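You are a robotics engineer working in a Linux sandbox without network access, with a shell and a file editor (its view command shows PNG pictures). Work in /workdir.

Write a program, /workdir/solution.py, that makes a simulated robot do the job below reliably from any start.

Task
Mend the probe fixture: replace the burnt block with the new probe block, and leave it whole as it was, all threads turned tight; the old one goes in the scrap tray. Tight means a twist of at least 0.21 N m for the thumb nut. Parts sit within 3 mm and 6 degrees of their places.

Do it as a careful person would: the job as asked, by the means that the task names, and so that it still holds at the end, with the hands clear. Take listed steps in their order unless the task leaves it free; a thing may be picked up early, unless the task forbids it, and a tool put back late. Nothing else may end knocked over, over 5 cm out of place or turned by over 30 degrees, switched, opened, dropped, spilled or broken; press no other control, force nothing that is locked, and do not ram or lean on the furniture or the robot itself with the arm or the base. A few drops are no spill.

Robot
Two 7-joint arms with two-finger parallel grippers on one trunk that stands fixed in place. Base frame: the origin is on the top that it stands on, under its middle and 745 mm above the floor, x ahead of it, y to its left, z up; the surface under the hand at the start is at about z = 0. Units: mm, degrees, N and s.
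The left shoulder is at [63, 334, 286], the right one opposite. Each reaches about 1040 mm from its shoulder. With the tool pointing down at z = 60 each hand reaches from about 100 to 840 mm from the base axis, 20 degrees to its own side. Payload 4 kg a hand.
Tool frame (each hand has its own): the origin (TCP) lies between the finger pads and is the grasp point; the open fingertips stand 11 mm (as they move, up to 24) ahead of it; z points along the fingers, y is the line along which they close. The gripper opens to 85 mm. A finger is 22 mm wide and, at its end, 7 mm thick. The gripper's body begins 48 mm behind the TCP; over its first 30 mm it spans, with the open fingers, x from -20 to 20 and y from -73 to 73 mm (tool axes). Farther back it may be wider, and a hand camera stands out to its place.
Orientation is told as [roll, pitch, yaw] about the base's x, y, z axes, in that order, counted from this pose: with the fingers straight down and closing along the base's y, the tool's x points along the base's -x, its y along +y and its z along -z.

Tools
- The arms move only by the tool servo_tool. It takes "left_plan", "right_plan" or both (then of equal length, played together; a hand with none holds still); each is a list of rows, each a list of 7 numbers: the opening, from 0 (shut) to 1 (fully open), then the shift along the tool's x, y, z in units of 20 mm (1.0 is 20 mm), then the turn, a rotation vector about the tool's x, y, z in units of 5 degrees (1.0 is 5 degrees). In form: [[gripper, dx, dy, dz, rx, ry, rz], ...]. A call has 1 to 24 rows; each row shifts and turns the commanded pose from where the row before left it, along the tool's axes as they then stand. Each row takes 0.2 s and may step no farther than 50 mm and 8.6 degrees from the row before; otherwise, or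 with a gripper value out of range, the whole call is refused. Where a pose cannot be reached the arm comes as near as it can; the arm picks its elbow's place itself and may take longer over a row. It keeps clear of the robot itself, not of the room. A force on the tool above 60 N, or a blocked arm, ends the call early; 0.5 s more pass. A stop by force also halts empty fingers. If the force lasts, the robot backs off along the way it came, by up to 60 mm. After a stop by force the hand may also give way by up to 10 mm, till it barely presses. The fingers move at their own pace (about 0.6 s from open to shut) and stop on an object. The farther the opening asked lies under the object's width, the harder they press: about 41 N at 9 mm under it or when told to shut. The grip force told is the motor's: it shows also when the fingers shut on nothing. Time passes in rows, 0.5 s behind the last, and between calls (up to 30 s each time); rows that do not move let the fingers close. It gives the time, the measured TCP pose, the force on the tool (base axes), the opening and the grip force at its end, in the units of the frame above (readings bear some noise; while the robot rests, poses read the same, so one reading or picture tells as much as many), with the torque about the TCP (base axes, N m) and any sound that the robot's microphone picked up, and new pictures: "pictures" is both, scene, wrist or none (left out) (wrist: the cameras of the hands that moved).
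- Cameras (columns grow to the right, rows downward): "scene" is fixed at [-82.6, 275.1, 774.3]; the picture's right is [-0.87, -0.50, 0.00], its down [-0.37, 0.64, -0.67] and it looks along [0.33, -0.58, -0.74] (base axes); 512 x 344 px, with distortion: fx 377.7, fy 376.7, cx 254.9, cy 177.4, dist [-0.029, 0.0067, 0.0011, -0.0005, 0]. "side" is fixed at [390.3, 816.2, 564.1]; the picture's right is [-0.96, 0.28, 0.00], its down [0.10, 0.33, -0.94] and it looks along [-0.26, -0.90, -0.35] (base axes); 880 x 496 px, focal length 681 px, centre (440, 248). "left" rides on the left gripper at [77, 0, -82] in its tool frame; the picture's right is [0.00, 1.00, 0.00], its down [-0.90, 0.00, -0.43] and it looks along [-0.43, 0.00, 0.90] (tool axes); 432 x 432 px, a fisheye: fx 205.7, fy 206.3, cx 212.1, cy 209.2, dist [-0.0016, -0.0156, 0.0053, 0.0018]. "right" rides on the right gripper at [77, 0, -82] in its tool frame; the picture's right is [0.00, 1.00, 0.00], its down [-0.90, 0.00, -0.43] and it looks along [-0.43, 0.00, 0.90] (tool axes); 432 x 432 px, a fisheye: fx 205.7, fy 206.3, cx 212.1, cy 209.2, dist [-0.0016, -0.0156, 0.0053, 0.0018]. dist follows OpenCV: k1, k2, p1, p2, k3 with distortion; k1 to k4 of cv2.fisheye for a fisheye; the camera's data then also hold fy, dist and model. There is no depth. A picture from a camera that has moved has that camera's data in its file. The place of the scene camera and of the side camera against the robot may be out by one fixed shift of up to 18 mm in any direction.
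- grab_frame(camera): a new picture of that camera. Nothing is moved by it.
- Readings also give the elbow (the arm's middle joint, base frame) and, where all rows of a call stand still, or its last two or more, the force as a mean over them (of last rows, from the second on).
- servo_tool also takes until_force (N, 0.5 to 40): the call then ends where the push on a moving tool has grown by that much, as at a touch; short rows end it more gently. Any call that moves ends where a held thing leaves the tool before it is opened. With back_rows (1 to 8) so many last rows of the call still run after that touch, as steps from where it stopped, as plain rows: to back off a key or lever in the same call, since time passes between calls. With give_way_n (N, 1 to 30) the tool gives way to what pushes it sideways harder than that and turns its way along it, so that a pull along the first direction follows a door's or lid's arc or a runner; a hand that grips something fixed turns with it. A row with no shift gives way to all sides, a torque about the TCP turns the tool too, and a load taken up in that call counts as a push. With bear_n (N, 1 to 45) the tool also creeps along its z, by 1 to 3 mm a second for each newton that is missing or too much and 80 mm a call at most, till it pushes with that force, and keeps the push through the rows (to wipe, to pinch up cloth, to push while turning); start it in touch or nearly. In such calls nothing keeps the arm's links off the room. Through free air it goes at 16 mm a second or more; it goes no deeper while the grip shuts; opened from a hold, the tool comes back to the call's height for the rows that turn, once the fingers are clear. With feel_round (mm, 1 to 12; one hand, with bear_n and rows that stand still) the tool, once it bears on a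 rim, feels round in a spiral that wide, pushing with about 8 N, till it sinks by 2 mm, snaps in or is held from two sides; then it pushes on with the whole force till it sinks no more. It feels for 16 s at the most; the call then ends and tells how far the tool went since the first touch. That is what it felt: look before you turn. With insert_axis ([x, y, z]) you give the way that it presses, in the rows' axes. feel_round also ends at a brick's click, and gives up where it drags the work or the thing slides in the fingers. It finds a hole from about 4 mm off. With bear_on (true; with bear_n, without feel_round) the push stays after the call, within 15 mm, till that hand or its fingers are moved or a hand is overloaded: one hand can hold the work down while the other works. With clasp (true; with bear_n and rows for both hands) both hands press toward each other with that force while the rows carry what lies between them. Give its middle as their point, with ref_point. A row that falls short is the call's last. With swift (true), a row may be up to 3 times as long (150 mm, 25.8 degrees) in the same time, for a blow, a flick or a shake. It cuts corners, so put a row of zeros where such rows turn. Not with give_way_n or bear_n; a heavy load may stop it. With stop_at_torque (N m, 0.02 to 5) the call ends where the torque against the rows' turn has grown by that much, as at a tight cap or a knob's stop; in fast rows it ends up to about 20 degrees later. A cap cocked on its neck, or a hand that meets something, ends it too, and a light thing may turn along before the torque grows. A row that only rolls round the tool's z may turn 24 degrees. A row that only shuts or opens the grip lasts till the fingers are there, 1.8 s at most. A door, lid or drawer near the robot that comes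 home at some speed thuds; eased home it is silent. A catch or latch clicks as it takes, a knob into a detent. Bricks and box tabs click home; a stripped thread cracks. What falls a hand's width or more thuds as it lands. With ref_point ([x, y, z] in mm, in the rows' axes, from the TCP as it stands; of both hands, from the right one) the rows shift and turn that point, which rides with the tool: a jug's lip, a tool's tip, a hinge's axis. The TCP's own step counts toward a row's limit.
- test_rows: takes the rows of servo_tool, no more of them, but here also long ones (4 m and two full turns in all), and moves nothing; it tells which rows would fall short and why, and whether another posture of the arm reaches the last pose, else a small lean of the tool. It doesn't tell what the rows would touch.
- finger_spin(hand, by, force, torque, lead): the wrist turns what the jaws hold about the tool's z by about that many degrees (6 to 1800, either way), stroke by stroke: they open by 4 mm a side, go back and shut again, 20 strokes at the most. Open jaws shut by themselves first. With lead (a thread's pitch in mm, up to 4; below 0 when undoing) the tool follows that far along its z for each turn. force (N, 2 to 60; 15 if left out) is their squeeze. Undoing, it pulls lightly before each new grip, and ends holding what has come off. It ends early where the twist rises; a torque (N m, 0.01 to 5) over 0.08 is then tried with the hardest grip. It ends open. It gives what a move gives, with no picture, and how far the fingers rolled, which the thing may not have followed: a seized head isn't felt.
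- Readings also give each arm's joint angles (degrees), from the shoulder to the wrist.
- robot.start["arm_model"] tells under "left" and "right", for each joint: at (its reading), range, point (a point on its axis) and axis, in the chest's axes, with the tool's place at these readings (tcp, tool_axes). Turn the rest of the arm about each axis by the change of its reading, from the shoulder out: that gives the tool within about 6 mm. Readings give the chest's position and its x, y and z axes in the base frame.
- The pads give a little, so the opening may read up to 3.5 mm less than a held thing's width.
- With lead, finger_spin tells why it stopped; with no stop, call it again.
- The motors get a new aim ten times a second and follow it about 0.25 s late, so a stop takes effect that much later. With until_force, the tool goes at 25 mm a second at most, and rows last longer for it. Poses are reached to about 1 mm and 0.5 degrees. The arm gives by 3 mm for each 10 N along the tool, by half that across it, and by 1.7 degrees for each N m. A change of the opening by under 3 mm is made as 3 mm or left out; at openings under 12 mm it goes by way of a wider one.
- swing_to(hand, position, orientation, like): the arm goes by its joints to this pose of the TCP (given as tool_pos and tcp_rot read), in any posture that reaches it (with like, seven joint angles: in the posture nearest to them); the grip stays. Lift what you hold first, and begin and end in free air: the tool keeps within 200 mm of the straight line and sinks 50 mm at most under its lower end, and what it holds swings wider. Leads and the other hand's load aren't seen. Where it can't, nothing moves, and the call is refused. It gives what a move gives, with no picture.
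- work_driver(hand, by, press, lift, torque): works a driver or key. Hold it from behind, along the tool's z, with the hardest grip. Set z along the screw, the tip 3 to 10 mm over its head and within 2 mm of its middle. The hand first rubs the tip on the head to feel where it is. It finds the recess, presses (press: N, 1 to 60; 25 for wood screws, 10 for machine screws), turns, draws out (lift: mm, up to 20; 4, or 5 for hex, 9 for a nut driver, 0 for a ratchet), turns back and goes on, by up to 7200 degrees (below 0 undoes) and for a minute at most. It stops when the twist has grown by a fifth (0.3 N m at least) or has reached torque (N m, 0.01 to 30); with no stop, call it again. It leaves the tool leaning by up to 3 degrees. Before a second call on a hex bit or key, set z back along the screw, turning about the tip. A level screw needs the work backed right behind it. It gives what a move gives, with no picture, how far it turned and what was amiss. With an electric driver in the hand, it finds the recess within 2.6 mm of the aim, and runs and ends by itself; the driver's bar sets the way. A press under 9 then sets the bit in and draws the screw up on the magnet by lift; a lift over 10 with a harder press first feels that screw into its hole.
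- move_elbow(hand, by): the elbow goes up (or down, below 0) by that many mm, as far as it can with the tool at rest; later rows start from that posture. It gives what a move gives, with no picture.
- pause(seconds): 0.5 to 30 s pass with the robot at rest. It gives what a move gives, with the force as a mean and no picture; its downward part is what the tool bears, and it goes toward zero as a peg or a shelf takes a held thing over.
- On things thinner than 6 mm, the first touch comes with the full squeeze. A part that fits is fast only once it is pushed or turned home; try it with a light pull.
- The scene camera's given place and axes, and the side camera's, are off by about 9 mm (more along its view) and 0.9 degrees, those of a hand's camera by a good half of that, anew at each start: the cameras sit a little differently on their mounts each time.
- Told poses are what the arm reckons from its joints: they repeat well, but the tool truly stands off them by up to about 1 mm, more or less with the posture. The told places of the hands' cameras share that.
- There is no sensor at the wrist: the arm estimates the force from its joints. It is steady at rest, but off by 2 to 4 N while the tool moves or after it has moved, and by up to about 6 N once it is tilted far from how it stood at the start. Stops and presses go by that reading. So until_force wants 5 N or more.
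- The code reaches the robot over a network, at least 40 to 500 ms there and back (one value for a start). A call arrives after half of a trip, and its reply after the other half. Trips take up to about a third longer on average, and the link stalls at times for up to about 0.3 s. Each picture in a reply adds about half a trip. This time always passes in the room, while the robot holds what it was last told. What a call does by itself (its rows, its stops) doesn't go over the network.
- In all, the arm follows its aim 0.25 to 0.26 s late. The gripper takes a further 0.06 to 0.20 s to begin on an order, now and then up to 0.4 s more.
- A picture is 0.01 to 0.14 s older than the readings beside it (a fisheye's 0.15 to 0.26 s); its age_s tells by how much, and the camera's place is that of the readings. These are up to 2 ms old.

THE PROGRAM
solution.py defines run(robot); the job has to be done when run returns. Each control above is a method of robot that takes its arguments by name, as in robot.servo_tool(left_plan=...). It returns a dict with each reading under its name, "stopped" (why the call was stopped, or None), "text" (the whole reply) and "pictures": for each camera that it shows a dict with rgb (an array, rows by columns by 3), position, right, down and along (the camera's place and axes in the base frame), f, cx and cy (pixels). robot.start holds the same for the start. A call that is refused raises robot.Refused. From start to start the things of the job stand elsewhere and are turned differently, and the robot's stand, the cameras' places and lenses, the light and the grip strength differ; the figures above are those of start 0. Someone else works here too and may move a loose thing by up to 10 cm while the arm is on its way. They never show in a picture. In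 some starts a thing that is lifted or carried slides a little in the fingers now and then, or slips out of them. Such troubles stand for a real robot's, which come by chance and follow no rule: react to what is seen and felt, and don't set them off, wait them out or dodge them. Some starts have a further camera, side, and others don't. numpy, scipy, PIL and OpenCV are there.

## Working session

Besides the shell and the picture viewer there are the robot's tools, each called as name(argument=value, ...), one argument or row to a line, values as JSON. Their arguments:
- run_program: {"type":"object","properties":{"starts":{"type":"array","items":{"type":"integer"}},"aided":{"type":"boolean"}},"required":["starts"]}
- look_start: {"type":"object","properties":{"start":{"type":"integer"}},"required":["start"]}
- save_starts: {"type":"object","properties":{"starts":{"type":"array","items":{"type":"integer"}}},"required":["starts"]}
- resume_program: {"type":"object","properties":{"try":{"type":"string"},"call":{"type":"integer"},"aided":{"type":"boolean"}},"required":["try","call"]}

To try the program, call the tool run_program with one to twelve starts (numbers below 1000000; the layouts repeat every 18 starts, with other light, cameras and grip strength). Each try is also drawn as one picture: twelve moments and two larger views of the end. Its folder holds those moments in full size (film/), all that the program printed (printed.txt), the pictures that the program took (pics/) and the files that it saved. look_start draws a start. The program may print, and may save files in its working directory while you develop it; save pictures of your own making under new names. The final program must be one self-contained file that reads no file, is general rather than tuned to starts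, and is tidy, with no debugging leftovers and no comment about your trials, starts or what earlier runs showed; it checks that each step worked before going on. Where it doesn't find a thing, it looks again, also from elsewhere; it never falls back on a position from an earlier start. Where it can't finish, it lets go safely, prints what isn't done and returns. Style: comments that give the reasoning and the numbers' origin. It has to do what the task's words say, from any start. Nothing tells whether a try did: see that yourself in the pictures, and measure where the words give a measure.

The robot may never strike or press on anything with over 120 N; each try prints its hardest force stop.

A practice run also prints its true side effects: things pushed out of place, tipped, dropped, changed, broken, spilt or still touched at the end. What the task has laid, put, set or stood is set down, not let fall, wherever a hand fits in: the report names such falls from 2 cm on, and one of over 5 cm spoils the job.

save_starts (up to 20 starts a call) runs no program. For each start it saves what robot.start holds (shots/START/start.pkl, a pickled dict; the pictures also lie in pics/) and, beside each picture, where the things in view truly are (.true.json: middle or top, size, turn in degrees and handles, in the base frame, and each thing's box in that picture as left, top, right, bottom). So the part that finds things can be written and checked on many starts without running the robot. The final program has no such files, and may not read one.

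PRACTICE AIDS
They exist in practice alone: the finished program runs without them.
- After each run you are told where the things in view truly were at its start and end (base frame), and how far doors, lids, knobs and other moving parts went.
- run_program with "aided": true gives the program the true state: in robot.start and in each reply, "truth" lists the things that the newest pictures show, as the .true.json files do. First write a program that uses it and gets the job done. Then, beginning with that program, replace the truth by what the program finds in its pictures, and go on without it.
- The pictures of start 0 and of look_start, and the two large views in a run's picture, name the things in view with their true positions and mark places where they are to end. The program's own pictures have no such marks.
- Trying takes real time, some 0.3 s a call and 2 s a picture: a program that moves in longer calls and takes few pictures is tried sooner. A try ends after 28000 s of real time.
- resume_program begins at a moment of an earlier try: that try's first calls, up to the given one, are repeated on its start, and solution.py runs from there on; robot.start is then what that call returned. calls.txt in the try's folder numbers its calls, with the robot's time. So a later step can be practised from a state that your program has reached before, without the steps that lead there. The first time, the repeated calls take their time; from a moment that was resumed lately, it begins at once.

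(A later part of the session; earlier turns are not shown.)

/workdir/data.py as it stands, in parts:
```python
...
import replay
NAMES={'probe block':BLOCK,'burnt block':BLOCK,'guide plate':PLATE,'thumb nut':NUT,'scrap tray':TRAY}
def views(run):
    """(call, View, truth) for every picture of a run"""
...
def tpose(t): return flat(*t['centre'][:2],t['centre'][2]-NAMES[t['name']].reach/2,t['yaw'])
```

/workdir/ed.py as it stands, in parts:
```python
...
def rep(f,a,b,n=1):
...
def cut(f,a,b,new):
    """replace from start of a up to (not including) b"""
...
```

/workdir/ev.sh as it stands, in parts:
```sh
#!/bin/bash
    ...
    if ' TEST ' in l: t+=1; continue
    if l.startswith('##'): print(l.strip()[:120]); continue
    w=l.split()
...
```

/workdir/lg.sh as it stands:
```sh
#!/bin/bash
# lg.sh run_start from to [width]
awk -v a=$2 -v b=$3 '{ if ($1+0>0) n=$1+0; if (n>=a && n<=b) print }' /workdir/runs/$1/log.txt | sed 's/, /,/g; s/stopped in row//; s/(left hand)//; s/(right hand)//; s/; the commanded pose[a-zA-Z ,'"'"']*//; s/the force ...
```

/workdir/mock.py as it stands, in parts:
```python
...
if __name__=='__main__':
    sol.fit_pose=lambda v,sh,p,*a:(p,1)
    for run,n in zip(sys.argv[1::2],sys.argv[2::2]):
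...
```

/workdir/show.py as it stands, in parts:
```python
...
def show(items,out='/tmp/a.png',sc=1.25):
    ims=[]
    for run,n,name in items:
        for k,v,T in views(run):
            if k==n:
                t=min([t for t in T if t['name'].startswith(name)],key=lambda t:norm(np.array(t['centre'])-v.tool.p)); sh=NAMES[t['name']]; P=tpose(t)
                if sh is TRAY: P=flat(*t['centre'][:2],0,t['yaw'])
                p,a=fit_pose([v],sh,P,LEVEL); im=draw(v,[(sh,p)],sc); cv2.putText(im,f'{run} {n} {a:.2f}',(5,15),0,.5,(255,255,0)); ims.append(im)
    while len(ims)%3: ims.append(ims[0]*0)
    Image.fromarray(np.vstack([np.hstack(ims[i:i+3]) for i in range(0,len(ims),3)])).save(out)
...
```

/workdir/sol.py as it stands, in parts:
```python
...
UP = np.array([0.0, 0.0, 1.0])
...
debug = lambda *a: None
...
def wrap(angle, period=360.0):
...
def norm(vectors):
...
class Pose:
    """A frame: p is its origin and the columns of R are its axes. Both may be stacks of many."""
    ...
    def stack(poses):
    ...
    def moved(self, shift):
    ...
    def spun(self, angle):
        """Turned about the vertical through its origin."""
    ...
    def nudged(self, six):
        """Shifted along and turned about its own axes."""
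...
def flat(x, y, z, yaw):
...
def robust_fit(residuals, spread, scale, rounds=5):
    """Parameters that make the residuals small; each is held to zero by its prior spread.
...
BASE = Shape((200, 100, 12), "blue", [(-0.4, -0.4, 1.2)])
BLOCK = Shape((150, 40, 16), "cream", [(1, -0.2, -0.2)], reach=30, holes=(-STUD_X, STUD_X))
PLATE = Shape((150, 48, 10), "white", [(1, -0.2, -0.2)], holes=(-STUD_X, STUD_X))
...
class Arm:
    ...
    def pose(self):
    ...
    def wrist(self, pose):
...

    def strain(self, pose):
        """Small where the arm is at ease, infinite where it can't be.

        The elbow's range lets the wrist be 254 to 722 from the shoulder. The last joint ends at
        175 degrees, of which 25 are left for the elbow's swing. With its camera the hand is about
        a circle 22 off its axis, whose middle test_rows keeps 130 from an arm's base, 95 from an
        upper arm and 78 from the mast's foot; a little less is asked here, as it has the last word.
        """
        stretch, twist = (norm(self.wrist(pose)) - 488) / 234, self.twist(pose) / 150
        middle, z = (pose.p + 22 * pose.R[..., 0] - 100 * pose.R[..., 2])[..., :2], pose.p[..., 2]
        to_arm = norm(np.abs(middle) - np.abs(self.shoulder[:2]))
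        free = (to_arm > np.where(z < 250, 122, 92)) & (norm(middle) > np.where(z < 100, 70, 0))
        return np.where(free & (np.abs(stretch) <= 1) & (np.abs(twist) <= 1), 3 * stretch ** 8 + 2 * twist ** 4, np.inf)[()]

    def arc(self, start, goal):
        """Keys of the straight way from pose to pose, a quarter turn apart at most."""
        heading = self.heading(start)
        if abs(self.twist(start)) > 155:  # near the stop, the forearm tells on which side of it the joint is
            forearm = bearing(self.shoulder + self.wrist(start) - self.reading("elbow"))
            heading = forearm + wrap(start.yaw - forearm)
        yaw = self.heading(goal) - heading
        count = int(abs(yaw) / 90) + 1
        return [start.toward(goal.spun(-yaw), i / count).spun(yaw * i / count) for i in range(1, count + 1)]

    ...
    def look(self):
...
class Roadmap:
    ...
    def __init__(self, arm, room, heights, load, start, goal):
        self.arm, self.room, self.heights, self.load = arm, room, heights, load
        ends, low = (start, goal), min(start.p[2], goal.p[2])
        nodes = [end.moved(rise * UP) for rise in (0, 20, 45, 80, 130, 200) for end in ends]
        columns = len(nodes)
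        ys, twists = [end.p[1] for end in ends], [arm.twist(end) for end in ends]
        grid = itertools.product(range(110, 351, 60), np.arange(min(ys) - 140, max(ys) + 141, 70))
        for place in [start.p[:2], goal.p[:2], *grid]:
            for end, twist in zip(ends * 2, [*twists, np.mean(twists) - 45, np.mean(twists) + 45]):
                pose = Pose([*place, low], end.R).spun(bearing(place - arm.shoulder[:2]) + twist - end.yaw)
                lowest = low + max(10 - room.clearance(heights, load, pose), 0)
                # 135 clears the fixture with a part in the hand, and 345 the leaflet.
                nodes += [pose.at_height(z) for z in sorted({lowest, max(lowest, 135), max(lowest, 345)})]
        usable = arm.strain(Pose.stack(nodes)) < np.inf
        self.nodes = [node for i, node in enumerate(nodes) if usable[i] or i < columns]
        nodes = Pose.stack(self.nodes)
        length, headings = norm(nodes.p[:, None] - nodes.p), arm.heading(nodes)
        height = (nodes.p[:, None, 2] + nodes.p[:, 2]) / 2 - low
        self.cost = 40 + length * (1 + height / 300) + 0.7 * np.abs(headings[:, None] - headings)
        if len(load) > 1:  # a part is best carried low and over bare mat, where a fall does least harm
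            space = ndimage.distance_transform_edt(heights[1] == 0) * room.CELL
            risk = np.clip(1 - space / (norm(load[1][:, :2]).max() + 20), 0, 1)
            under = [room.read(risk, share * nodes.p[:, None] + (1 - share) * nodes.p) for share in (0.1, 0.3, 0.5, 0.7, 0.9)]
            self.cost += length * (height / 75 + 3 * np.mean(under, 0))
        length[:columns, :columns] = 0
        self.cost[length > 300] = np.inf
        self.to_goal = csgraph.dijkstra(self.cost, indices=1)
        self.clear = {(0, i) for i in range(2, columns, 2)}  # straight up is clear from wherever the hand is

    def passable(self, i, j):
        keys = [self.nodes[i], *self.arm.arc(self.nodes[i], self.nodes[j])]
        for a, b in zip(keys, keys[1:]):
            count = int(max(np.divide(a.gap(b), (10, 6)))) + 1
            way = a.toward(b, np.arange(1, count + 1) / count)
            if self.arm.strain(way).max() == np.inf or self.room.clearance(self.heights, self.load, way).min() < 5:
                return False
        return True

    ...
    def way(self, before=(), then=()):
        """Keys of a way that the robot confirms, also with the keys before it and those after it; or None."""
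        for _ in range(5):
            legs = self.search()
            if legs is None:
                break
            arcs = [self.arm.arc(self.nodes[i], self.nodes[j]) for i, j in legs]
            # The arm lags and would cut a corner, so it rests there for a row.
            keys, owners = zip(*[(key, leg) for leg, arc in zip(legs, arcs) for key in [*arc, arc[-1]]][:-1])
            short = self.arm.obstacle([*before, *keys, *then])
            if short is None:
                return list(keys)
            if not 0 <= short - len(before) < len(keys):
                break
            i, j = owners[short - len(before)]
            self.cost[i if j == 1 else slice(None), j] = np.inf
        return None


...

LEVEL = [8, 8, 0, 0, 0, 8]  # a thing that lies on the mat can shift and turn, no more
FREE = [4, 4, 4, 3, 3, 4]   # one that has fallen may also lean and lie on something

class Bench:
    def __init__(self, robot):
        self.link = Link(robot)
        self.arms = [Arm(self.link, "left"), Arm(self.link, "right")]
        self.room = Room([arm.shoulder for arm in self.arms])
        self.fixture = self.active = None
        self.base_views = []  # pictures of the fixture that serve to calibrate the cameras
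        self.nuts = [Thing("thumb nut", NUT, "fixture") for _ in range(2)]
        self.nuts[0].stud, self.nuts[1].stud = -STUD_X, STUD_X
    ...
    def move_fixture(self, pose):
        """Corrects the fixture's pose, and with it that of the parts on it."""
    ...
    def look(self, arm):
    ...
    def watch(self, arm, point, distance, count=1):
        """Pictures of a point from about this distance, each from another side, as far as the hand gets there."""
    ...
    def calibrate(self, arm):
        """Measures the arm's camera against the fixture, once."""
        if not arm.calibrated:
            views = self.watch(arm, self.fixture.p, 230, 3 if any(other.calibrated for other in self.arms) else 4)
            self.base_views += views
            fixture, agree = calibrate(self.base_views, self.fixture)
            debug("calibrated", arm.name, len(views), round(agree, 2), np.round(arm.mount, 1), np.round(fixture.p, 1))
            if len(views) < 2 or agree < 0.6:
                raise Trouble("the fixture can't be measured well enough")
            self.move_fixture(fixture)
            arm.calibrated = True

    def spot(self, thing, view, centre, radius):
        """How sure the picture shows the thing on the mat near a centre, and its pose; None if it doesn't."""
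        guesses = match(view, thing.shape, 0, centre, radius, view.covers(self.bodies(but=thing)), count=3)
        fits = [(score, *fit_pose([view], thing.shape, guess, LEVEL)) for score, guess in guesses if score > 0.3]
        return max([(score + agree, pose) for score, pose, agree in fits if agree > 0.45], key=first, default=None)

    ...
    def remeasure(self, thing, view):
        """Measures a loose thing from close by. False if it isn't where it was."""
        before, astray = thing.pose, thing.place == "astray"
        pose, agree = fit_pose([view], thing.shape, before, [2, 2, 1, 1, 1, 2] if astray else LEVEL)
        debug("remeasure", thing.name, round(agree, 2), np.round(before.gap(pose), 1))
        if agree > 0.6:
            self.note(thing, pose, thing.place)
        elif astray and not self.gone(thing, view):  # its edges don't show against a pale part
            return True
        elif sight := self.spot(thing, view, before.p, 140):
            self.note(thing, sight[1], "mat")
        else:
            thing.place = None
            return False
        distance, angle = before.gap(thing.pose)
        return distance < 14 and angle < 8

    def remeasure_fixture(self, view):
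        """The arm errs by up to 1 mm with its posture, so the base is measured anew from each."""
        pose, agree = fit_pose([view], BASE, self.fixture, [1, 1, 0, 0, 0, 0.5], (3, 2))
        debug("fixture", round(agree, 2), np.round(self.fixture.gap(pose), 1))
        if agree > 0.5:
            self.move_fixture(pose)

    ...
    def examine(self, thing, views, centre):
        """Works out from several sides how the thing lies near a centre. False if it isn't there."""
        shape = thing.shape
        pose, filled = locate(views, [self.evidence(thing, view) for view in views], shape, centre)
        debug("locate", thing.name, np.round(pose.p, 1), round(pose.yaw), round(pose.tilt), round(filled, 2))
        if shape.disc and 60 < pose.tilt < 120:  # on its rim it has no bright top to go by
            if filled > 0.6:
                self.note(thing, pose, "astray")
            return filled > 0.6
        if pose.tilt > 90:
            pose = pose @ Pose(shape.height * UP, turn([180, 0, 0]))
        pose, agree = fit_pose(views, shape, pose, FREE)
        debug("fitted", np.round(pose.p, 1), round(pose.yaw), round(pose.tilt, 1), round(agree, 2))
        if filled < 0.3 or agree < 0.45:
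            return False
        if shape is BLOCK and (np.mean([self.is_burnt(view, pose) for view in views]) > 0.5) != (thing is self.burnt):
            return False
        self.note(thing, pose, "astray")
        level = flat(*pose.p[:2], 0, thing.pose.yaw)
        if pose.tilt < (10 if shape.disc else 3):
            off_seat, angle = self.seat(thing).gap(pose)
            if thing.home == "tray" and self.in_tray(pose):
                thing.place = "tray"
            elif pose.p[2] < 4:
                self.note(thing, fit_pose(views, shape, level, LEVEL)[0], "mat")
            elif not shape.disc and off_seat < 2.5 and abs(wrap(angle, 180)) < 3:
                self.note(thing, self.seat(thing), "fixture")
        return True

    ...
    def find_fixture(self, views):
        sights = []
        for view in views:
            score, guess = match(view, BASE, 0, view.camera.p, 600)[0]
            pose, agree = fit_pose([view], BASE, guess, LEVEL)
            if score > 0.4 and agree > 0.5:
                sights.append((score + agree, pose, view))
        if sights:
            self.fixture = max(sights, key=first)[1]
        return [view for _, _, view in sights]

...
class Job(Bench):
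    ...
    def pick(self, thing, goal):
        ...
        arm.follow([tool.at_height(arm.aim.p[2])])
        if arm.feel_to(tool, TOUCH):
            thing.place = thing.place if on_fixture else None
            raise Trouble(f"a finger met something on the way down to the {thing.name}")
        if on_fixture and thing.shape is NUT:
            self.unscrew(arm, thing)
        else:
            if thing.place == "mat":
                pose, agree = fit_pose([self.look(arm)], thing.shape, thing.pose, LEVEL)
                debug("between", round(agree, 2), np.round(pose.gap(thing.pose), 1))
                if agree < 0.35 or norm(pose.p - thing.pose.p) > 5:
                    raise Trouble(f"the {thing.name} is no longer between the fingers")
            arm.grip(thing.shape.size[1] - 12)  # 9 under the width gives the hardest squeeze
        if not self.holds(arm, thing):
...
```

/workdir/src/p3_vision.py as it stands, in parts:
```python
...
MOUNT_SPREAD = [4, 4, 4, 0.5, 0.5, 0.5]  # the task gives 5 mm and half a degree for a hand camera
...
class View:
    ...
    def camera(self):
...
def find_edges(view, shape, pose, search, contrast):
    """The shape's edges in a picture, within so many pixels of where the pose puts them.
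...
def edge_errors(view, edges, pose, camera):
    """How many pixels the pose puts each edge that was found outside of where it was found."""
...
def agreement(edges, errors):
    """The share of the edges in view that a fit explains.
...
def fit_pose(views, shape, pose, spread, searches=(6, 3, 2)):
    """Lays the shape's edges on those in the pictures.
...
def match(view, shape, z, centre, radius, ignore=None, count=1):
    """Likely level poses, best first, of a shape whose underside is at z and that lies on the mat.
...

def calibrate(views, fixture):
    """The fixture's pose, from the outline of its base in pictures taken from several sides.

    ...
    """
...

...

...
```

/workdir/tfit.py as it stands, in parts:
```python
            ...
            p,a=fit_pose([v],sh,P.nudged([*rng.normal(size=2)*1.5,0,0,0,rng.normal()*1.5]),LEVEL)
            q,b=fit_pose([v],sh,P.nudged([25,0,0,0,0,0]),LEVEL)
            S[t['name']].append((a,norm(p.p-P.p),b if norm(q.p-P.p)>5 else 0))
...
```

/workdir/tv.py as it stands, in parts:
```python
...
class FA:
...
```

View /tmp/a.png

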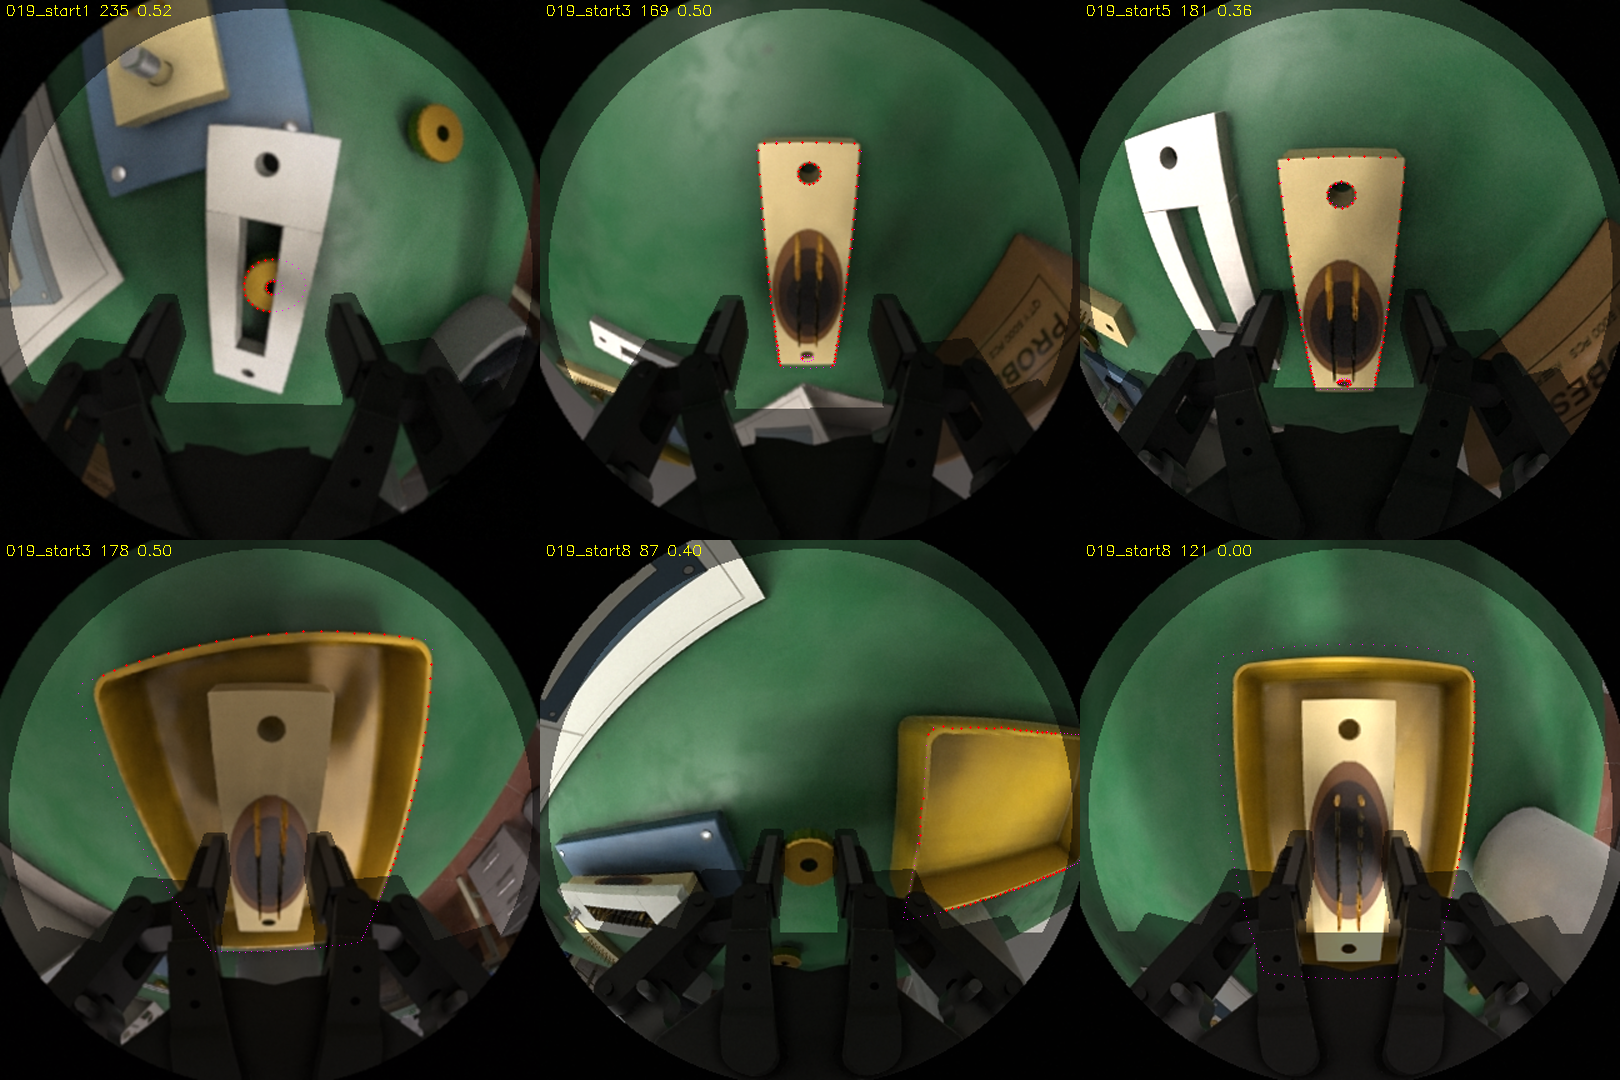

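```bash
cd /workdir; python - <<'E'
from data import *
import glob,json,collections
S=collections.Counter()
for f in glob.glob('shots/*/start.pkl')[:0]: pass
for run in ['019_start1','019_start3','019_start5','019_start8','019_start9']:
    for n,v,T in views(run):
        for t in T:
            if t['name'] in('scrap tray','burnt block'): S[run,t['name'],str(t.get('size'))]+=1
print(*S,sep='\n')
for run,k,name in(('019_start3',169,'burnt block'),('019_start5',181,'burnt block')):
    for n,v,T in views(run):
        if n==k:
            t=[t for t in T if t['name']==name][0]; p,a=fit_pose([v],BLOCK,tpose(t),LEVEL); e=find_edges(v,BLOCK,p,3,BLOCK.contrasts[0]); print(t['centre'],np.round(edge_errors(v,e,p,v.camera),1)[::3],e.found.sum(),e.visible.sum())
            print(np.round(fit_pose([v],BLOCK,p,[3,3,3,0,0,3])[0].p,1),fit_pose([v],BLOCK,p,[3,3,3,0,0,3])[1])
for run,k in(('019_start3',178),('019_start8',121),('019_start5',187),('019_start8',87)):
    for n,v,T in views(run):
        if n==k:
            t=[t for t in T if t['name']=='scrap tray'][0]; P=flat(*t['centre'][:2],0,t['yaw'])
            p,a=fit_pose([v],TRAY,P,[3,3,8,0,0,3],(12,6,3,2)); print(run,k,np.round(p.p-P.p,1),round(a,2))
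E
```

```text
('019_start1', 'burnt block', '[150.0, 40.0, 30.0]')
('019_start1', 'scrap tray', '[200.0, 120.0, 40.0]')
('019_start3', 'burnt block', '[150.0, 40.0, 30.0]')
('019_start3', 'scrap tray', '[200.0, 120.0, 40.0]')
('019_start5', 'burnt block', '[150.0, 40.0, 30.0]')
('019_start5', 'scrap tray', '[200.0, 120.0, 40.0]')
('019_start8', 'burnt block', '[150.0, 40.0, 30.0]')
('019_start8', 'scrap tray', '[200.0, 120.0, 40.0]')
('019_start9', 'burnt block', '[150.0, 40.0, 30.0]')
('019_start9', 'scrap tray', '[200.0, 120.0, 40.0]')
[352.0, 168.0, 15.0] [ 1.4  1.3  1.   1.1  0.9  0.6  0.6  0.9  0.6  0.3  2.   1.6  1.4  1.2
  0.8  0.9  0.9  0.9  1.   0.7  0.6  0.5  0.5  2.5  2.5  2.5 -0.3  0.1
  0.3  0.1 -2.5  2.3  2.5 -2.5] 100 104
[352.  165.1  -3.5] 1.0
[370.0, 105.0, 15.0] [-1.5 -1.3 -1.  -1.  -0.9 -1.3 -1.2 -1.  -1.  -0.9 -0.6 -0.8 -0.9 -0.9
 -1.  -0.8 -0.7 -0.7 -0.6 -1.  -0.4 -0.5  0.9  1.   0.9  1.4  1.5  2.
 -1.7 -2.  -1.2  2. ] 94 94
[370.1 106.5   2.3] 1.0
019_start3 178 [-0.5  2.5 -4.2] 0.95
019_start8 121 [-1.   3.8 -8.1] 0.92
019_start5 187 [-0.6 -1.7  1.3] 0.92
019_start8 87 [-0.4 -1.1 -1.1] 0.33
```

```bash
cd /workdir; grep -H "calibrated" runs/0{16,17,19,20}_start*/log.txt | sed 's/.log.txt:#. calibrated//; s/runs.//; s/  */ /g'; ./lg.sh 019_start8 117 124 150
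```

```text
019_start1 left 4 0.95 [ 3.8 1.7 7.9 -0.2 0.5 0.3] [ 176.6 -264.3 0. ]
019_start1 right 3 0.94 [ 2.5 5.3 -5.4 -0.4 0.3 0.9] [ 176.6 -264.2 0. ]
019_start3 left 4 0.95 [-0.4 -4.1 -6.1 0. -0.3 0.2] [ 176.8 -265.4 0. ]
019_start3 right 3 0.94 [-0.7 -0.3 6.4 -0.3 -0.2 0.3] [ 176.6 -265.5 0. ]
019_start5 left 4 0.95 [ 1.2 2.8 -6.2 -0.2 -0.2 0.1] [ 176.7 -264.6 0. ]
019_start5 right 3 0.97 [ 1.3 1.1 -2.6 -0.5 -0.2 0.2] [ 176.8 -264.7 0. ]
019_start7 left 4 0.95 [ 4.5 2.7 -1.7 -0.6 -0. 0.1] [ 177.3 -265.3 0. ]
019_start8 left 4 0.93 [-0.1 -1.7 -5.1 -0.3 -0.6 -0.1] [176.7 -64.4 0. ]
019_start8 right 3 0.95 [ 3.6 -0.4 -2.2 0. 0.2 -0.4] [176.8 -64.6 0. ]
019_start9 left 4 0.89 [ 3.6 1.1 -0.7 -0. -0.3 0.2] [126.5 -14.6 0. ]
019_start9 right 3 0.91 [ 0.7 2.1 -5.5 0.1 0.5 0. ] [126.6 -14.3 0. ]
020_start1 left 4 0.86 [ 3.3 1. 8. -0.3 0.8 -0. ] [ 176.8 -264.4 0. ]
020_start4 right 4 0.84 [ 1.1 3.6 -3.4 -0.5 -0.1 0.5] [177.4 134.1 0. ]
020_start8 left 4 0.88 [-1.3 -1.9 -4.6 -0.4 -0.2 -0.1] [176.7 -64.5 0. ]
020_start9 left 4 0.8 [ 3.5 0.6 -0.4 -0.1 -0.3 0.3] [126.5 -14.8 0. ]
117 281.8 pick/feel_to l 11 {'until_force': 15} [176.5,-61.0,92.3] [0.0,10.0,89.6] F [1.0,-1.4,-2.5] Tz -0.12 w 40.0  
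118 282.7 pick/follow l 2  [176.3,-60.9,104.7] [0.0,10.0,89.6] F [1.0,-0.1,-4.0] Tz -0.13 w 40.0  
120 285.7 put_home/follow l 10  [198.9,-366.9,53.1] [0.1,9.8,85.3] F [1.3,0.2,-3.8] Tz -0.03 w 40.0  
121 285.7 put_home/measure_grip/look l 0  None None F None Tz 0 w None   probe[46,114,15]-166/0 guide[0,-153,5]-90/0 thumb[208,-216,8]-117/0 thumb[65,
## grip burnt block [-1.4  0.3 -0.6] [-0.8  0.4  0.3] 0.89
122 286.8 put_home/lower_onto/follow l 2  [201.8,-362.0,55.6] [0.7,10.0,85.4] F [1.2,-3.0,-4.2] Tz -0.07 w 40.0  
123 289.0 put_home/lower_onto/feel_to l 7 {'until_force': 6.0} [202.3,-362.2,30.9] [0.7,10.0,85.4] F [0.9,-1.6,-0.8] Tz 0.02 w 40.0 STOP  7 : force
124 290.2 put_home/let_go/grip l 2  [202.3,-362.1,30.9] [0.7,10.0,85.4] F [0.6,-2.1,-1.4] Tz 0.06 w 62.4  grep: runs/017_start*/log.txt: No such file or directory
```

```bash
cd /workdir; cat > tmount.py <<'E'
from data import *
for run in sys.argv[1:]:
    O={'left':[],'right':[]}; F=None
    for n,v,T in views(run):
        for t in T:
            if t['name']=='guide plate' and F is None: F=flat(*t['centre'][:2],0,t['yaw'])
        items=[(BASE,F)] if F else []
        items+=[(NAMES[t['name']],flat(*t['centre'][:2],0,t['yaw'])) for t in T if t['name'] in('probe block','burnt block','guide plate') and t['tilt']<1 and abs(tpose(t).p[2])<1]
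        for sh,P in items:
            if norm(P.p-v.camera.p)<330:
                p,a=fit_pose([v],sh,P,[3,3,4,.5,.5,2])
                if a>.7: O[v.arm.name].append((v,sh,P,find_edges(v,sh,p,2,sh.contrasts[0])))
    for h,o in O.items():
        if not o: continue
        def err(x): return np.concatenate([edge_errors(v,e,P,v.told.nudged(x[:6]))+x[6] for v,sh,P,e in o])
        x=robust_fit(err,[5,5,5,1,1,1,.3],1,8)
        print(run,h,len(o),'true',np.round(x,1),'d',np.round(o[0][0].arm.mount-x[:6],1))
E
python tmount.py 019_start1 019_start3 019_start5 019_start7 019_start8 019_start9
```

```text
019_start1 left 19 true [ 3.8  1.   8.1 -0.3  0.5  0.   0.1] d [-0.1  0.5  0.2  0.   0.   0.3]
019_start1 right 9 true [ 3.4  7.5 -5.1  0.   0.2  0.5  0. ] d [-0.9 -2.2 -0.3 -0.4  0.1  0.3]
019_start3 left 30 true [-0.1 -3.9 -7.4 -0.  -0.4  0.1  0. ] d [-0.4  0.1  1.9  0.1  0.1  0.2]
019_start3 right 10 true [-0.7 -0.   1.8 -0.2  0.1  0.4  0.1] d [ 0.  -0.3  4.6 -0.1 -0.3 -0. ]
019_start5 left 37 true [ 0.7  3.  -6.  -0.1 -0.1  0.1  0.1] d [ 0.4  0.1 -0.4 -0.1 -0.   0. ]
019_start5 right 10 true [ 0.3  1.1 -0.5 -0.4 -0.1  0.1 -0.1] d [ 0.9 -0.  -2.  -0.1 -0.1  0.2]
019_start7 left 46 true [ 5.9  3.1 -2.8 -0.6 -0.3  0.1  0.2] d [-1.4 -0.4  1.2  0.1  0.3 -0.1]
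019_start7 right 15 true [-2.3 -2.8  3.1  0.8  0.6  0.1 -0.3] d [ 1.8 -4.2 -1.2 -0.6 -0.2 -0.2]
019_start8 left 17 true [-0.2 -2.6 -6.  -0.5 -0.5 -0.1 -0.2] d [-0.   1.1  0.6  0.2  0.  -0. ]
019_start8 right 13 true [ 5.3  1.  -3.3  0.3 -0.2 -0.5  0.2] d [-1.8 -1.4  1.  -0.3  0.4  0.1]
019_start9 left 21 true [ 3.4  1.1 -0.6 -0.  -0.3  0.3 -0.2] d [ 0.4 -0.   0.3 -0.  -0.  -0. ]
019_start9 right 12 true [ 2.8  2.4 -6.5  0.1  0.1 -0.3  0.1] d [-2.1 -0.4  1.  -0.1  0.4  0.3]
```

```bash
cd /workdir; cat > /tmp/e4.py <<'E'
import sys; sys.path.insert(0,'/workdir')
from ed import *
cut('p5_arm.py','    def strain(self, pose):','    def arc(self','''    def berth(self, pose):
        """How far the hand is from where the robot stops it for its own body.

        With its camera the hand is about a circle 22 off its axis, whose middle test_rows keeps 130
        from an arm's base, 95 from an upper arm and 78 from the mast's foot.
        """
        middle, z = (pose.p + 22 * pose.R[..., 0] - 100 * pose.R[..., 2])[..., :2], pose.p[..., 2]
        to_arm = norm(np.abs(middle) - np.abs(self.shoulder[:2])) - np.where(z < 250, 130, 95)
        return np.minimum(to_arm, norm(middle) - np.where(z < 100, 78, 0))

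    def strain(self, pose):
        """Small where the arm is at ease, infinite where it can't be.

        The elbow's range lets the wrist be 254 to 722 from the shoulder. The last joint ends at
        175 degrees, of which 25 are left for the elbow's swing. The berth is only an estimate, so
        8 less may be tried.
        """
        stretch, twist, berth = (norm(self.wrist(pose)) - 488) / 234, self.twist(pose) / 150, self.berth(pose)
        strain = 3 * stretch ** 8 + 2 * twist ** 4 + np.maximum(3 - berth, 0) / 6
        return np.where((berth > -8) & (np.abs(stretch) <= 1) & (np.abs(twist) <= 1), strain, np.inf)[()]

''')
rep('p5_arm.py','''        usable = arm.strain(Pose.stack(nodes)) < np.inf
''','''        self.berth = min(4, arm.berth(start), arm.berth(goal)) - 1
        usable = self.reachable(Pose.stack(nodes))
''')
rep('p5_arm.py','''    def passable(self, i, j):''','''    def reachable(self, poses):
        return (self.arm.strain(poses) < np.inf) & (self.arm.berth(poses) > self.berth)

    def passable(self, i, j):''')
rep('p5_arm.py','if self.arm.strain(way).max() == np.inf or','if not self.reachable(way).all() or')
rep('p5_arm.py','        for _ in range(5):\n            legs','        for _ in range(8):\n            legs')
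cut('p3_vision.py','def calibrate(views, fixture):',None,'''def measure(view, shape, pose, searches=(6, 3, 2)):
    """The pose of a level shape whose height is known, and the share of its edges that agree.

    Its size in the picture is left free, so that an error in the camera's place doesn't pull at its
    ends. From close by that size tells the error along the view, and the arm's camera is corrected.
    """
    fitted, agree = fit_pose([view], shape, pose, [8, 8, 3, 0, 0, 8], searches)
    ray = fitted(shape.height * UP) - view.camera.p
    slide = ray * (pose.p[2] - fitted.p[2]) / ray[2]
    if agree > 0.7 and shape in (BASE, BLOCK, PLATE) and norm(ray) < 190 and norm(slide) < 8:
        view.arm.mount[:3] += 0.6 * slide @ view.camera.R
        debug("depth", np.round(slide[2], 1))
    return fitted.moved(slide), agree


def calibrate(views, fixture, doubt):
    """The fixture's pose, from the outline of its base in one camera's pictures from several sides.

    The camera's mounting error turns with the hand while the base stays, so the same fit finds that
    error too. doubt is how far the pose given may be out. Gives the pose, the error and the share of
    the edges that agree.
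    """
    poses = [fit_pose([view], BASE, match(view, BASE, 0, fixture.p, 25)[0][1], [8, 8, 8, 1, 1, 3])[0] for view in views]
    poses = [pose.spun(180) if abs(wrap(pose.yaw - fixture.yaw)) > 90 else pose for pose in poses]
    for scale in (3.0, 0.5, 0.4):
        edges = [find_edges(view, BASE, pose, 2.5, BASE.contrasts[0]) for view, pose in zip(views, poses)]

        def errors(x):
            return np.concatenate([edge_errors(view, e, fixture.nudged(x[:6]), view.told.nudged(x[7:])) + x[6]
                                   for view, e in zip(views, edges)])

        x = robust_fit(errors, [doubt, doubt, 0, 0, 0, doubt / 4, 0.3, *MOUNT_SPREAD], scale, rounds=8)
        poses = [fixture.nudged(x[:6])] * len(views)
        for view in views:
            view.arm.mount = x[7:]
    return poses[0], agreement(edges, errors(x))
''')
rep('p3_vision.py','''error too. doubt is how far the pose given may be out. Gives the pose, the error and the share of
    the edges that agree.''','''error too; it is kept in the arm. doubt is how far the pose given may be out. Also gives the share
    of the edges that agree.''')
rep('p3_vision.py','''        for view in views:
            view.arm.mount = x[7:]
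''','''        views[0].arm.mount = x[7:]
''')
f='p6_bench.py'
cut(f,'LEVEL = [8','class Bench','')
rep(f,'fit_pose(views, shape, pose, FREE)','fit_pose(views, shape, pose, [4, 4, 4, 3, 3, 4])')
cut(f,'            views = self.watch(arm, self.fixture.p, 230, 3','            debug("calibrated"','''            known = any(other.calibrated for other in self.arms)
            self.base_views += self.watch(arm, self.fixture.p, 230, 3 if known else 4)
            views = [view for view in self.base_views if view.arm is arm]
            fixture, agree = calibrate(views, self.fixture, 0.1 if known else 30) if views else (None, 0)
''')
rep(f,'''            debug("calibrated", arm.name, len(views), round(agree, 2), np.round(arm.mount, 1), np.round(fixture.p, 1))
            if len(views) < 2 or agree < 0.6:''','''            debug("calibrated", arm.name, len(views), round(agree, 2), np.round(arm.mount, 1), fixture and np.round(fixture.p, 1))
            if len(views) < 3 - known or agree < 0.55:''')
rep(f,'fit_pose([view], thing.shape, guess, LEVEL))','measure(view, thing.shape, guess))')
rep(f,'fit_pose([view], thing.shape, before, [2, 2, 1, 1, 1, 2] if astray else LEVEL)','fit_pose([view], thing.shape, before, [2, 2, 1, 1, 1, 2]) if astray else measure(view, thing.shape, before)')
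rep(f,'fit_pose([view], BASE, self.fixture, [1, 1, 0, 0, 0, 0.5], (3, 2))','measure(view, BASE, self.fixture, (3, 2))')
rep(f,'''        if agree > 0.5:
            self.move_fixture(pose)''','''        if agree > 0.5 and norm(pose.p - self.fixture.p) < 4:
            self.move_fixture(pose)''')
rep(f,'''        level = flat(*pose.p[:2], 0, thing.pose.yaw)
''','')
rep(f,'fit_pose(views, shape, level, LEVEL)[0], "mat")','flat(*pose.p[:2], 0, pose.yaw), "mat")')
rep(f,'fit_pose([view], BASE, guess, LEVEL)','measure(view, BASE, guess)')
rep('p7_job.py','fit_pose([self.look(arm)], thing.shape, thing.pose, LEVEL)','measure(self.look(arm), thing.shape, thing.pose)')
E
python /tmp/e4.py; ./build.sh; grep -n LEVEL sol.py; sed -i 's/fit_pose(\[v\],sh,\(P.nudged([^)]*)[^)]*)[^)]*)\),LEVEL)/measure(v,sh,\1)/; s/fit_pose(\[v\],sh,P.nudged(\[25,0,0,0,0,0\]),LEVEL)/measure(v,sh,P.nudged([25,0,0,0,0,0]))/' tfit.py; sed -i 's/fit_pose(\[v\],sh,P,LEVEL)/measure(v,sh,P)/' show.py; sed -i 's/sol.fit_pose=lambda v,sh,p,\*a:(p,1)/sol.fit_pose=sol.measure=lambda v,sh,p,*a:(p,1)/' mock.py; grep -n "measure\|LEVEL" tfit.py; python tfit.py 019_start3 019_start5 019_start8 019_start9 2>&1 | tail -12; python mock.py 019_start1 25 | tail -4
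```

```text
11:            p,a=measure(v,sh,P.nudged([*rng.normal(size=2)*1.5,0,0,0,rng.normal()*1.5]))
12:            q,b=measure(v,sh,P.nudged([25,0,0,0,0,0]))
019_start3 139 thumb nut 244 0.0 1.0
019_start8 87 scrap tray 218 0.33 0.7
probe block 30 agree [0.88 1.   1.  ] err [1.2 2.2 4. ] false [0.11 0.27 0.36]
scrap tray 8 agree [0.08 0.26 0.9 ] err [1.  2.2 2.5] false [0.   0.41 0.67]
thumb nut 94 agree [0. 1. 1.] err [1.1 2.6 4.8] false [0.   0.   0.33]
guide plate 20 agree [0.95 0.98 1.  ] err [0.7 2.2 5.7] false [0.13 0.22 0.26]
burnt block 6 agree [1. 1. 1.] err [0.9 1.8 2.3] false [0.17 0.24 0.28]
   thumb nut left stud [ 186. -328.] -60 lean 0 t 10
   range (np.float64(-30.0), np.float64(120.0))
   thumb nut left stud [ 187. -204.] -90 lean 0 t 11
   range (np.float64(-76.73048044180211), np.float64(103.26951955819789))
```

```bash
cd /workdir; python - <<'E'
from data import *
for run in ['020_start1','020_start4','020_start8','020_start9','019_start3','019_start5']:
    L=[l.split() for l in open(f'runs/{run}/log.txt') if 'calibrate/watch/look' in l]; N={int(l[0]) for l in L}
    V=[(v,T) for n,v,T in views(run) if n in N]; t=[t for t in V[0][1] if t['name']=='guide plate'][0]; F=flat(*t['centre'][:2],0,t['yaw'])
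    f=F.nudged([6,-7,0,0,0,1.5])
    for h,d in ((V[0][0].arm.name,30),(V[-1][0].arm.name,.1)):
        vs=[v for v,T in V if v.arm.name==h]; a=FA(h); old=vs[0].arm.mount
        for v in vs: v.arm=a
        f,ag=calibrate(vs,f,d); print(run,h,len(vs),np.round(f.p-F.p,1),round(f.yaw-F.yaw,2),round(ag,2),np.round(a.mount,1),np.round(old,1))
        if len(vs)==len(V): break
E
```

```text
020_start1 left 4 [-0.3  0.6  0. ] -0.05 0.82 [ 4.6  0.9  8.3 -0.3  0.4 -0. ] [ 3.3  1.   8.  -0.3  0.8 -0. ]
020_start4 right 4 [ 0.4 -0.9  0. ] -0.24 0.82 [ 0.9  4.3 -2.6 -0.3 -0.1  0.6] [ 1.1  3.6 -3.4 -0.5 -0.1  0.5]
020_start8 left 4 [-0.3  0.5  0. ] -0.32 0.84 [-0.7 -1.4 -4.7 -0.2 -0.4  0.2] [-1.3 -1.9 -4.6 -0.4 -0.2 -0.1]
020_start9 left 4 [-0.5  0.2  0. ] -0.08 0.81 [ 3.9  1.   0.2  0.  -0.4  0.2] [ 3.5  0.6 -0.4 -0.1 -0.3  0.3]
019_start3 left 4 [-0.3 -0.4  0. ] -0.2 0.84 [-0.3 -3.6 -6.   0.2 -0.3  0.3] [-0.6 -3.8 -5.4  0.1 -0.2  0.3]
019_start3 right 3 [-0.5 -0.7  0. ] -0.22 0.86 [-1.7  1.2  7.2  0.1 -0.1  0.5] [-0.7 -0.3  6.4 -0.3 -0.2  0.3]
019_start5 left 4 [-0.7  0.2  0. ] -0.65 0.79 [ 2.3  2.5 -6.2 -0.3 -0.6  0.7] [ 1.2  3.1 -6.4 -0.2 -0.2  0.1]
019_start5 right 3 [-0.3  0.5  0. ] -0.66 1.0 [ 2.4  2.6 -1.3 -0.2 -0.5  0.6] [ 1.3  1.1 -2.6 -0.5 -0.2  0.2]
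```

run_program(
  starts=[1,4,8,9],
  aided=true,
)

```text
start 1: the program ran to its end; ended at 372 s after 206 calls; force stops 0; side effects: none; picture: runs/021_start1/film.png
truly, at the start (base frame, mm): probe block middle [152.0, 46.0, 15.0], turned 51.0 degrees; guide plate middle [177.0, -265.0, 45.0], turned -90.0 degrees; thumb nut middle [177.0, -203.0, 58.0], turned -90.0 degrees; thumb nut middle [177.0, -327.0, 58.0], turned -90.0 degrees; burnt block middle [177.0, -265.0, 39.0], turned -90.0 degrees; scrap tray top [129.0, -573.0, 4.0], turned -62.0 degrees; leaflet middle [371.0, -310.0, 133.0], turned -81.0 degrees; small probe carton middle [547.0, 155.0, 50.0], turned -86.0 degrees; small pin carton middle [537.0, -765.0, 50.0], turned -89.0 degrees
truly, at the end (base frame, mm): probe block middle [152.0, 46.0, 15.0], turned 51.0 degrees; guide plate middle [177.0, -265.0, 45.0], turned -90.0 degrees; thumb nut middle [177.0, -203.0, 58.0], turned -90.0 degrees; thumb nut middle [167.0, -256.0, 61.0], turned 177.0 degrees; burnt block middle [177.0, -265.0, 39.0], turned -90.0 degrees; scrap tray top [75.0, -628.0, 4.0], turned -104.0 degrees; leaflet middle [371.0, -310.0, 133.0], turned -81.0 degrees
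[102] thumb nut: the fingers closed to 19 mm on the thumb nut.
[193] thumb nut: no hand can get at the thumb nut.
[195] thumb nut: no hand can get at the thumb nut.
[205] Not done: the thumb nut has not been tightened.
[205] Not done: the burnt block has not been put in its place.
[205] Not done: the probe block has not been put in its place.
sim 371.8 real 237 injected 1

start 4: the program ran to its end; ended at 379 s after 242 calls; force stops 0; side effects: none; picture: runs/021_start4/film.png
truly, at the start (base frame, mm): probe block middle [250.0, 361.0, 15.0], turned -3.0 degrees; guide plate middle [177.0, 135.0, 45.0], turned -90.0 degrees; thumb nut middle [177.0, 197.0, 58.0], turned -90.0 degrees; thumb nut middle [177.0, 73.0, 58.0], turned -90.0 degrees; burnt block middle [177.0, 135.0, 39.0], turned -90.0 degrees; scrap tray top [118.0, -132.0, 4.0], turned -93.0 degrees; leaflet middle [467.0, 78.0, 133.0], turned -102.0 degrees; small probe carton middle [547.0, 555.0, 50.0], turned -86.0 degrees; scrap tray middle [118.0, -132.0, 20.0], turned -93.0 degrees
truly, at the end (base frame, mm): 
[174] thumb nut: stopped in row 11 (right hand): the arm was blocked (upper arm on something outside); the commanded
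[181] thumb nut: stopped in row 12 (right hand): the arm was blocked (upper arm on something outside); the commanded
[188] thumb nut: stopped in row 12 (right hand): the arm was blocked (upper arm on something outside); the commanded
[241] Not done: the thumb nut has not been tightened.
[241] Not done: the burnt block has not been put in its place.
[241] Not done: the probe block has not been put in its place.
sim 379.1 real 236 injected 1

start 8: the program ran to its end; ended at 274 s after 114 calls; force stops 0; side effects: none; picture: runs/021_start8/film.png
truly, at the start (base frame, mm): probe block middle [46.0, 114.0, 15.0], turned -166.0 degrees; guide plate middle [177.0, -65.0, 45.0], turned -90.0 degrees; thumb nut middle [177.0, -3.0, 58.0], turned -90.0 degrees; thumb nut middle [177.0, -127.0, 58.0], turned -90.0 degrees; burnt block middle [177.0, -65.0, 39.0], turned -90.0 degrees; scrap tray top [197.0, -371.0, 4.0], turned -95.0 degrees; small pin carton middle [537.0, -565.0, 50.0], turned -89.0 degrees; leaflet middle [372.0, 10.0, 133.0], turned -73.0 degrees; scrap tray middle [197.0, -371.0, 20.0], turned -95.0 degrees
truly, at the end (base frame, mm): probe block middle [46.0, 114.0, 15.0], turned -166.0 degrees; guide plate middle [177.0, -65.0, 45.0], turned -90.0 degrees; thumb nut middle [281.0, -101.0, 8.0], turned -35.0 degrees; thumb nut middle [65.0, -169.0, 8.0], turned -137.0 degrees; burnt block middle [177.0, -65.0, 39.0], turned -90.0 degrees; scrap tray top [197.0, -371.0, 4.0], turned -95.0 degrees; small probe carton middle [547.0, 355.0, 50.0], turned -86.0 degrees; leaflet middle [372.0, 10.0, 133.0], turned -73.0 degrees
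[102] thumb nut: no hand can get at the thumb nut.
[104] thumb nut: no hand can get at the thumb nut.
[106] thumb nut: no hand can get at the thumb nut.
[113] Not done: the thumb nut has not been tightened.
[113] Not done: the burnt block has not been put in its place.
[113] Not done: the probe block has not been put in its place.
sim 273.5 real 186 injected 1

start 9: the program ran to its end; ended at 557 s after 338 calls; force stops 0; side effects: none; picture: runs/021_start9/film.png
truly, at the start (base frame, mm): probe block middle [73.0, 166.0, 15.0], turned 47.0 degrees; guide plate middle [127.0, -15.0, 45.0], turned -90.0 degrees; thumb nut middle [127.0, 47.0, 58.0], turned -90.0 degrees; thumb nut middle [127.0, -77.0, 58.0], turned -90.0 degrees; burnt block middle [127.0, -15.0, 39.0], turned -90.0 degrees; scrap tray top [212.0, -315.0, 4.0], turned -103.0 degrees; small pin carton middle [487.0, -515.0, 50.0], turned -89.0 degrees; leaflet middle [346.0, 55.0, 133.0], turned -103.0 degrees; scrap tray middle [212.0, -315.0, 20.0], turned -103.0 degrees
truly, at the end (base frame, mm): probe block middle [73.0, 166.0, 15.0], turned 47.0 degrees; guide plate middle [127.0, -15.0, 45.0], turned -90.0 degrees; thumb nut middle [127.0, 47.0, 58.0], turned -90.0 degrees; thumb nut middle [33.0, -168.0, 8.0], turned -154.0 degrees; burnt block middle [127.0, -15.0, 39.0], turned -90.0 degrees; scrap tray top [212.0, -315.0, 4.0], turned -103.0 degrees; leaflet middle [346.0, 55.0, 133.0], turned -103.0 degrees; small probe carton middle [497.0, 405.0, 50.0], turned -86.0 degrees
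[333] Giving up: the thumb nut could not be brought to the mat.
[337] Not done: the thumb nut has not been tightened.
[337] Not done: the burnt block has not been put in its place.
[337] Not done: the probe block has not been put in its place.
sim 557.1 real 347 injected 1
```

```bash
cd /workdir; sed -i "s/if l.startswith('##')/if l.startswith('#')/" ev.sh; n=$(grep INJECTED runs/021_start1/log.txt | head -1 | cut -d' ' -f1); ./ev.sh 021_start1 $n 196 thumb | cut -c1-150 | head -60
```

```text
71 set_aside/follow @170,-256,100/160 w18.0 STOP INJECTED drop 1
## Trouble with the thumb nut: INJECTED drop 1.
76 search/watch l @171,-186,216/150 w41.2 thumb[177,-203,58]-90/0 thumb[167,-256,61]177/24 
80 search/watch l @173,-343,110/150 w41.2 thumb[177,-203,58]-90/0 thumb[167,-256,61]177/24 (1 tests failed)
#. locate thumb nut [  36.1 -546.7    8.9] -7 39 0.58
#. fitted [  45.  -531.    23.3] -8 36.8 0.49
86 pick/approach/calibrate/watch r @245,-264,189/-90 w85.2 thumb[177,-203,58]-90/0 thumb[167,-256,61]177/24 
89 pick/approach/calibrate/watch r @246,-195,189/120 w85.2 thumb[177,-203,58]-90/0 thumb[167,-256,61]177/24 
93 pick/approach/calibrate/watch r @246,-194,189/-0 w85.2 thumb[177,-203,58]-90/0 thumb[167,-256,61]177/24 
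#. calibrated right 4 0.97 [ 2.3  6.2 -5.3 -0.3  0.3  0.7] [ 176.5 -264.2    0. ]
99 pick r @31,-538,71/70 w52.0 thumb[177,-203,58]-90/0 thumb[167,-256,61]177/24 
#. remeasure thumb nut 0.0 [0. 0.]
## Trouble with the thumb nut: the fingers closed to 19 mm on the thumb nut.
107 search/watch r @46,-531,215/90 w40.8 thumb[177,-203,58]-90/0 thumb[167,-256,61]177/24 
110 search/watch r @61,-650,154/90 w40.8 thumb[177,-203,58]-90/0 thumb[167,-256,61]177/24 
113 search/watch r @61,-650,155/0 w40.8 thumb[177,-203,58]-90/0 thumb[167,-256,61]177/24 
117 search/watch r @61,-650,154/-180 w40.8 thumb[177,-203,58]-90/0 thumb[167,-256,61]177/24 
#. locate thumb nut [  69.7 -657.1   21. ] 2 81 1.0
126 search/watch r @70,-657,215/90 w0.0 thumb[177,-203,58]-90/0 thumb[167,-256,61]177/24 
129 search/watch r @57,-647,155/90 w0.0 thumb[177,-203,58]-90/0 thumb[167,-256,61]177/24 
132 search/watch r @56,-647,154/-0 w0.0 thumb[177,-203,58]-90/0 thumb[167,-256,61]177/24 
136 search/watch r @57,-647,154/180 w0.0 thumb[177,-203,58]-90/0 thumb[167,-256,61]177/24 
#. locate thumb nut [  65.3 -659.    18.3] 21 79 1.0
145 search/watch r @64,-659,215/120 w0.0 thumb[177,-203,58]-90/0 thumb[167,-256,61]177/24 
148 search/watch r @49,-656,155/120 w0.0 thumb[177,-203,58]-90/0 thumb[167,-256,61]177/24 
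151 search/watch r @49,-655,155/30 w0.0 thumb[177,-203,58]-90/0 thumb[167,-256,61]177/24 
155 search/watch r @50,-655,155/-150 w0.0 thumb[177,-203,58]-90/0 thumb[167,-256,61]177/24 
#. locate thumb nut [  69.8 -711.9   13. ] 40 92 1.0
164 search/watch r @70,-711,216/60 w0.0 thumb[177,-203,58]-90/0 thumb[167,-256,61]177/24 
167 search/watch r @59,-646,155/60 w0.0 thumb[177,-203,58]-90/0 thumb[167,-256,61]177/24 
170 search/watch r @58,-646,155/150 w0.0 thumb[177,-203,58]-90/0 thumb[167,-256,61]177/24 
174 search/watch r @58,-646,156/-30 w0.0 thumb[177,-203,58]-90/0 thumb[167,-256,61]177/24 
#. locate thumb nut [  60.9 -647.8   19.2] 42 40 1.0
#. fitted [  60.9 -647.8   19.2] 42 39.9 0.0
177 search/watch r @462,-675,156/90 w0.0 thumb[177,-203,58]-90/0 thumb[167,-256,61]177/24 
180 search/watch r @391,-745,156/180 w0.0 thumb[177,-203,58]-90/0 thumb[167,-256,61]177/24 
183 search/watch r @460,-745,155/-90 w0.0 thumb[177,-203,58]-90/0 thumb[167,-256,61]177/24 
#. locate thumb nut [ 508.6 -733.5   16.6] 163 78 0.03
186 search/watch r @457,-762,156/120 w0.0 thumb[177,-203,58]-90/0 thumb[167,-256,61]177/24 
189 search/watch r @457,-762,156/30 w0.0 thumb[177,-203,58]-90/0 thumb[167,-256,61]177/24 
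193 search/watch r @387,-763,156/-150 w0.0 thumb[177,-203,58]-90/0 thumb[167,-256,61]177/24 
#. locate thumb nut [ 484.6 -756.2   27.9] 82 110 0.82
## Trouble with the thumb nut: no hand can get at the thumb nut.
## Trouble with the thumb nut: no hand can get at the thumb nut.
```

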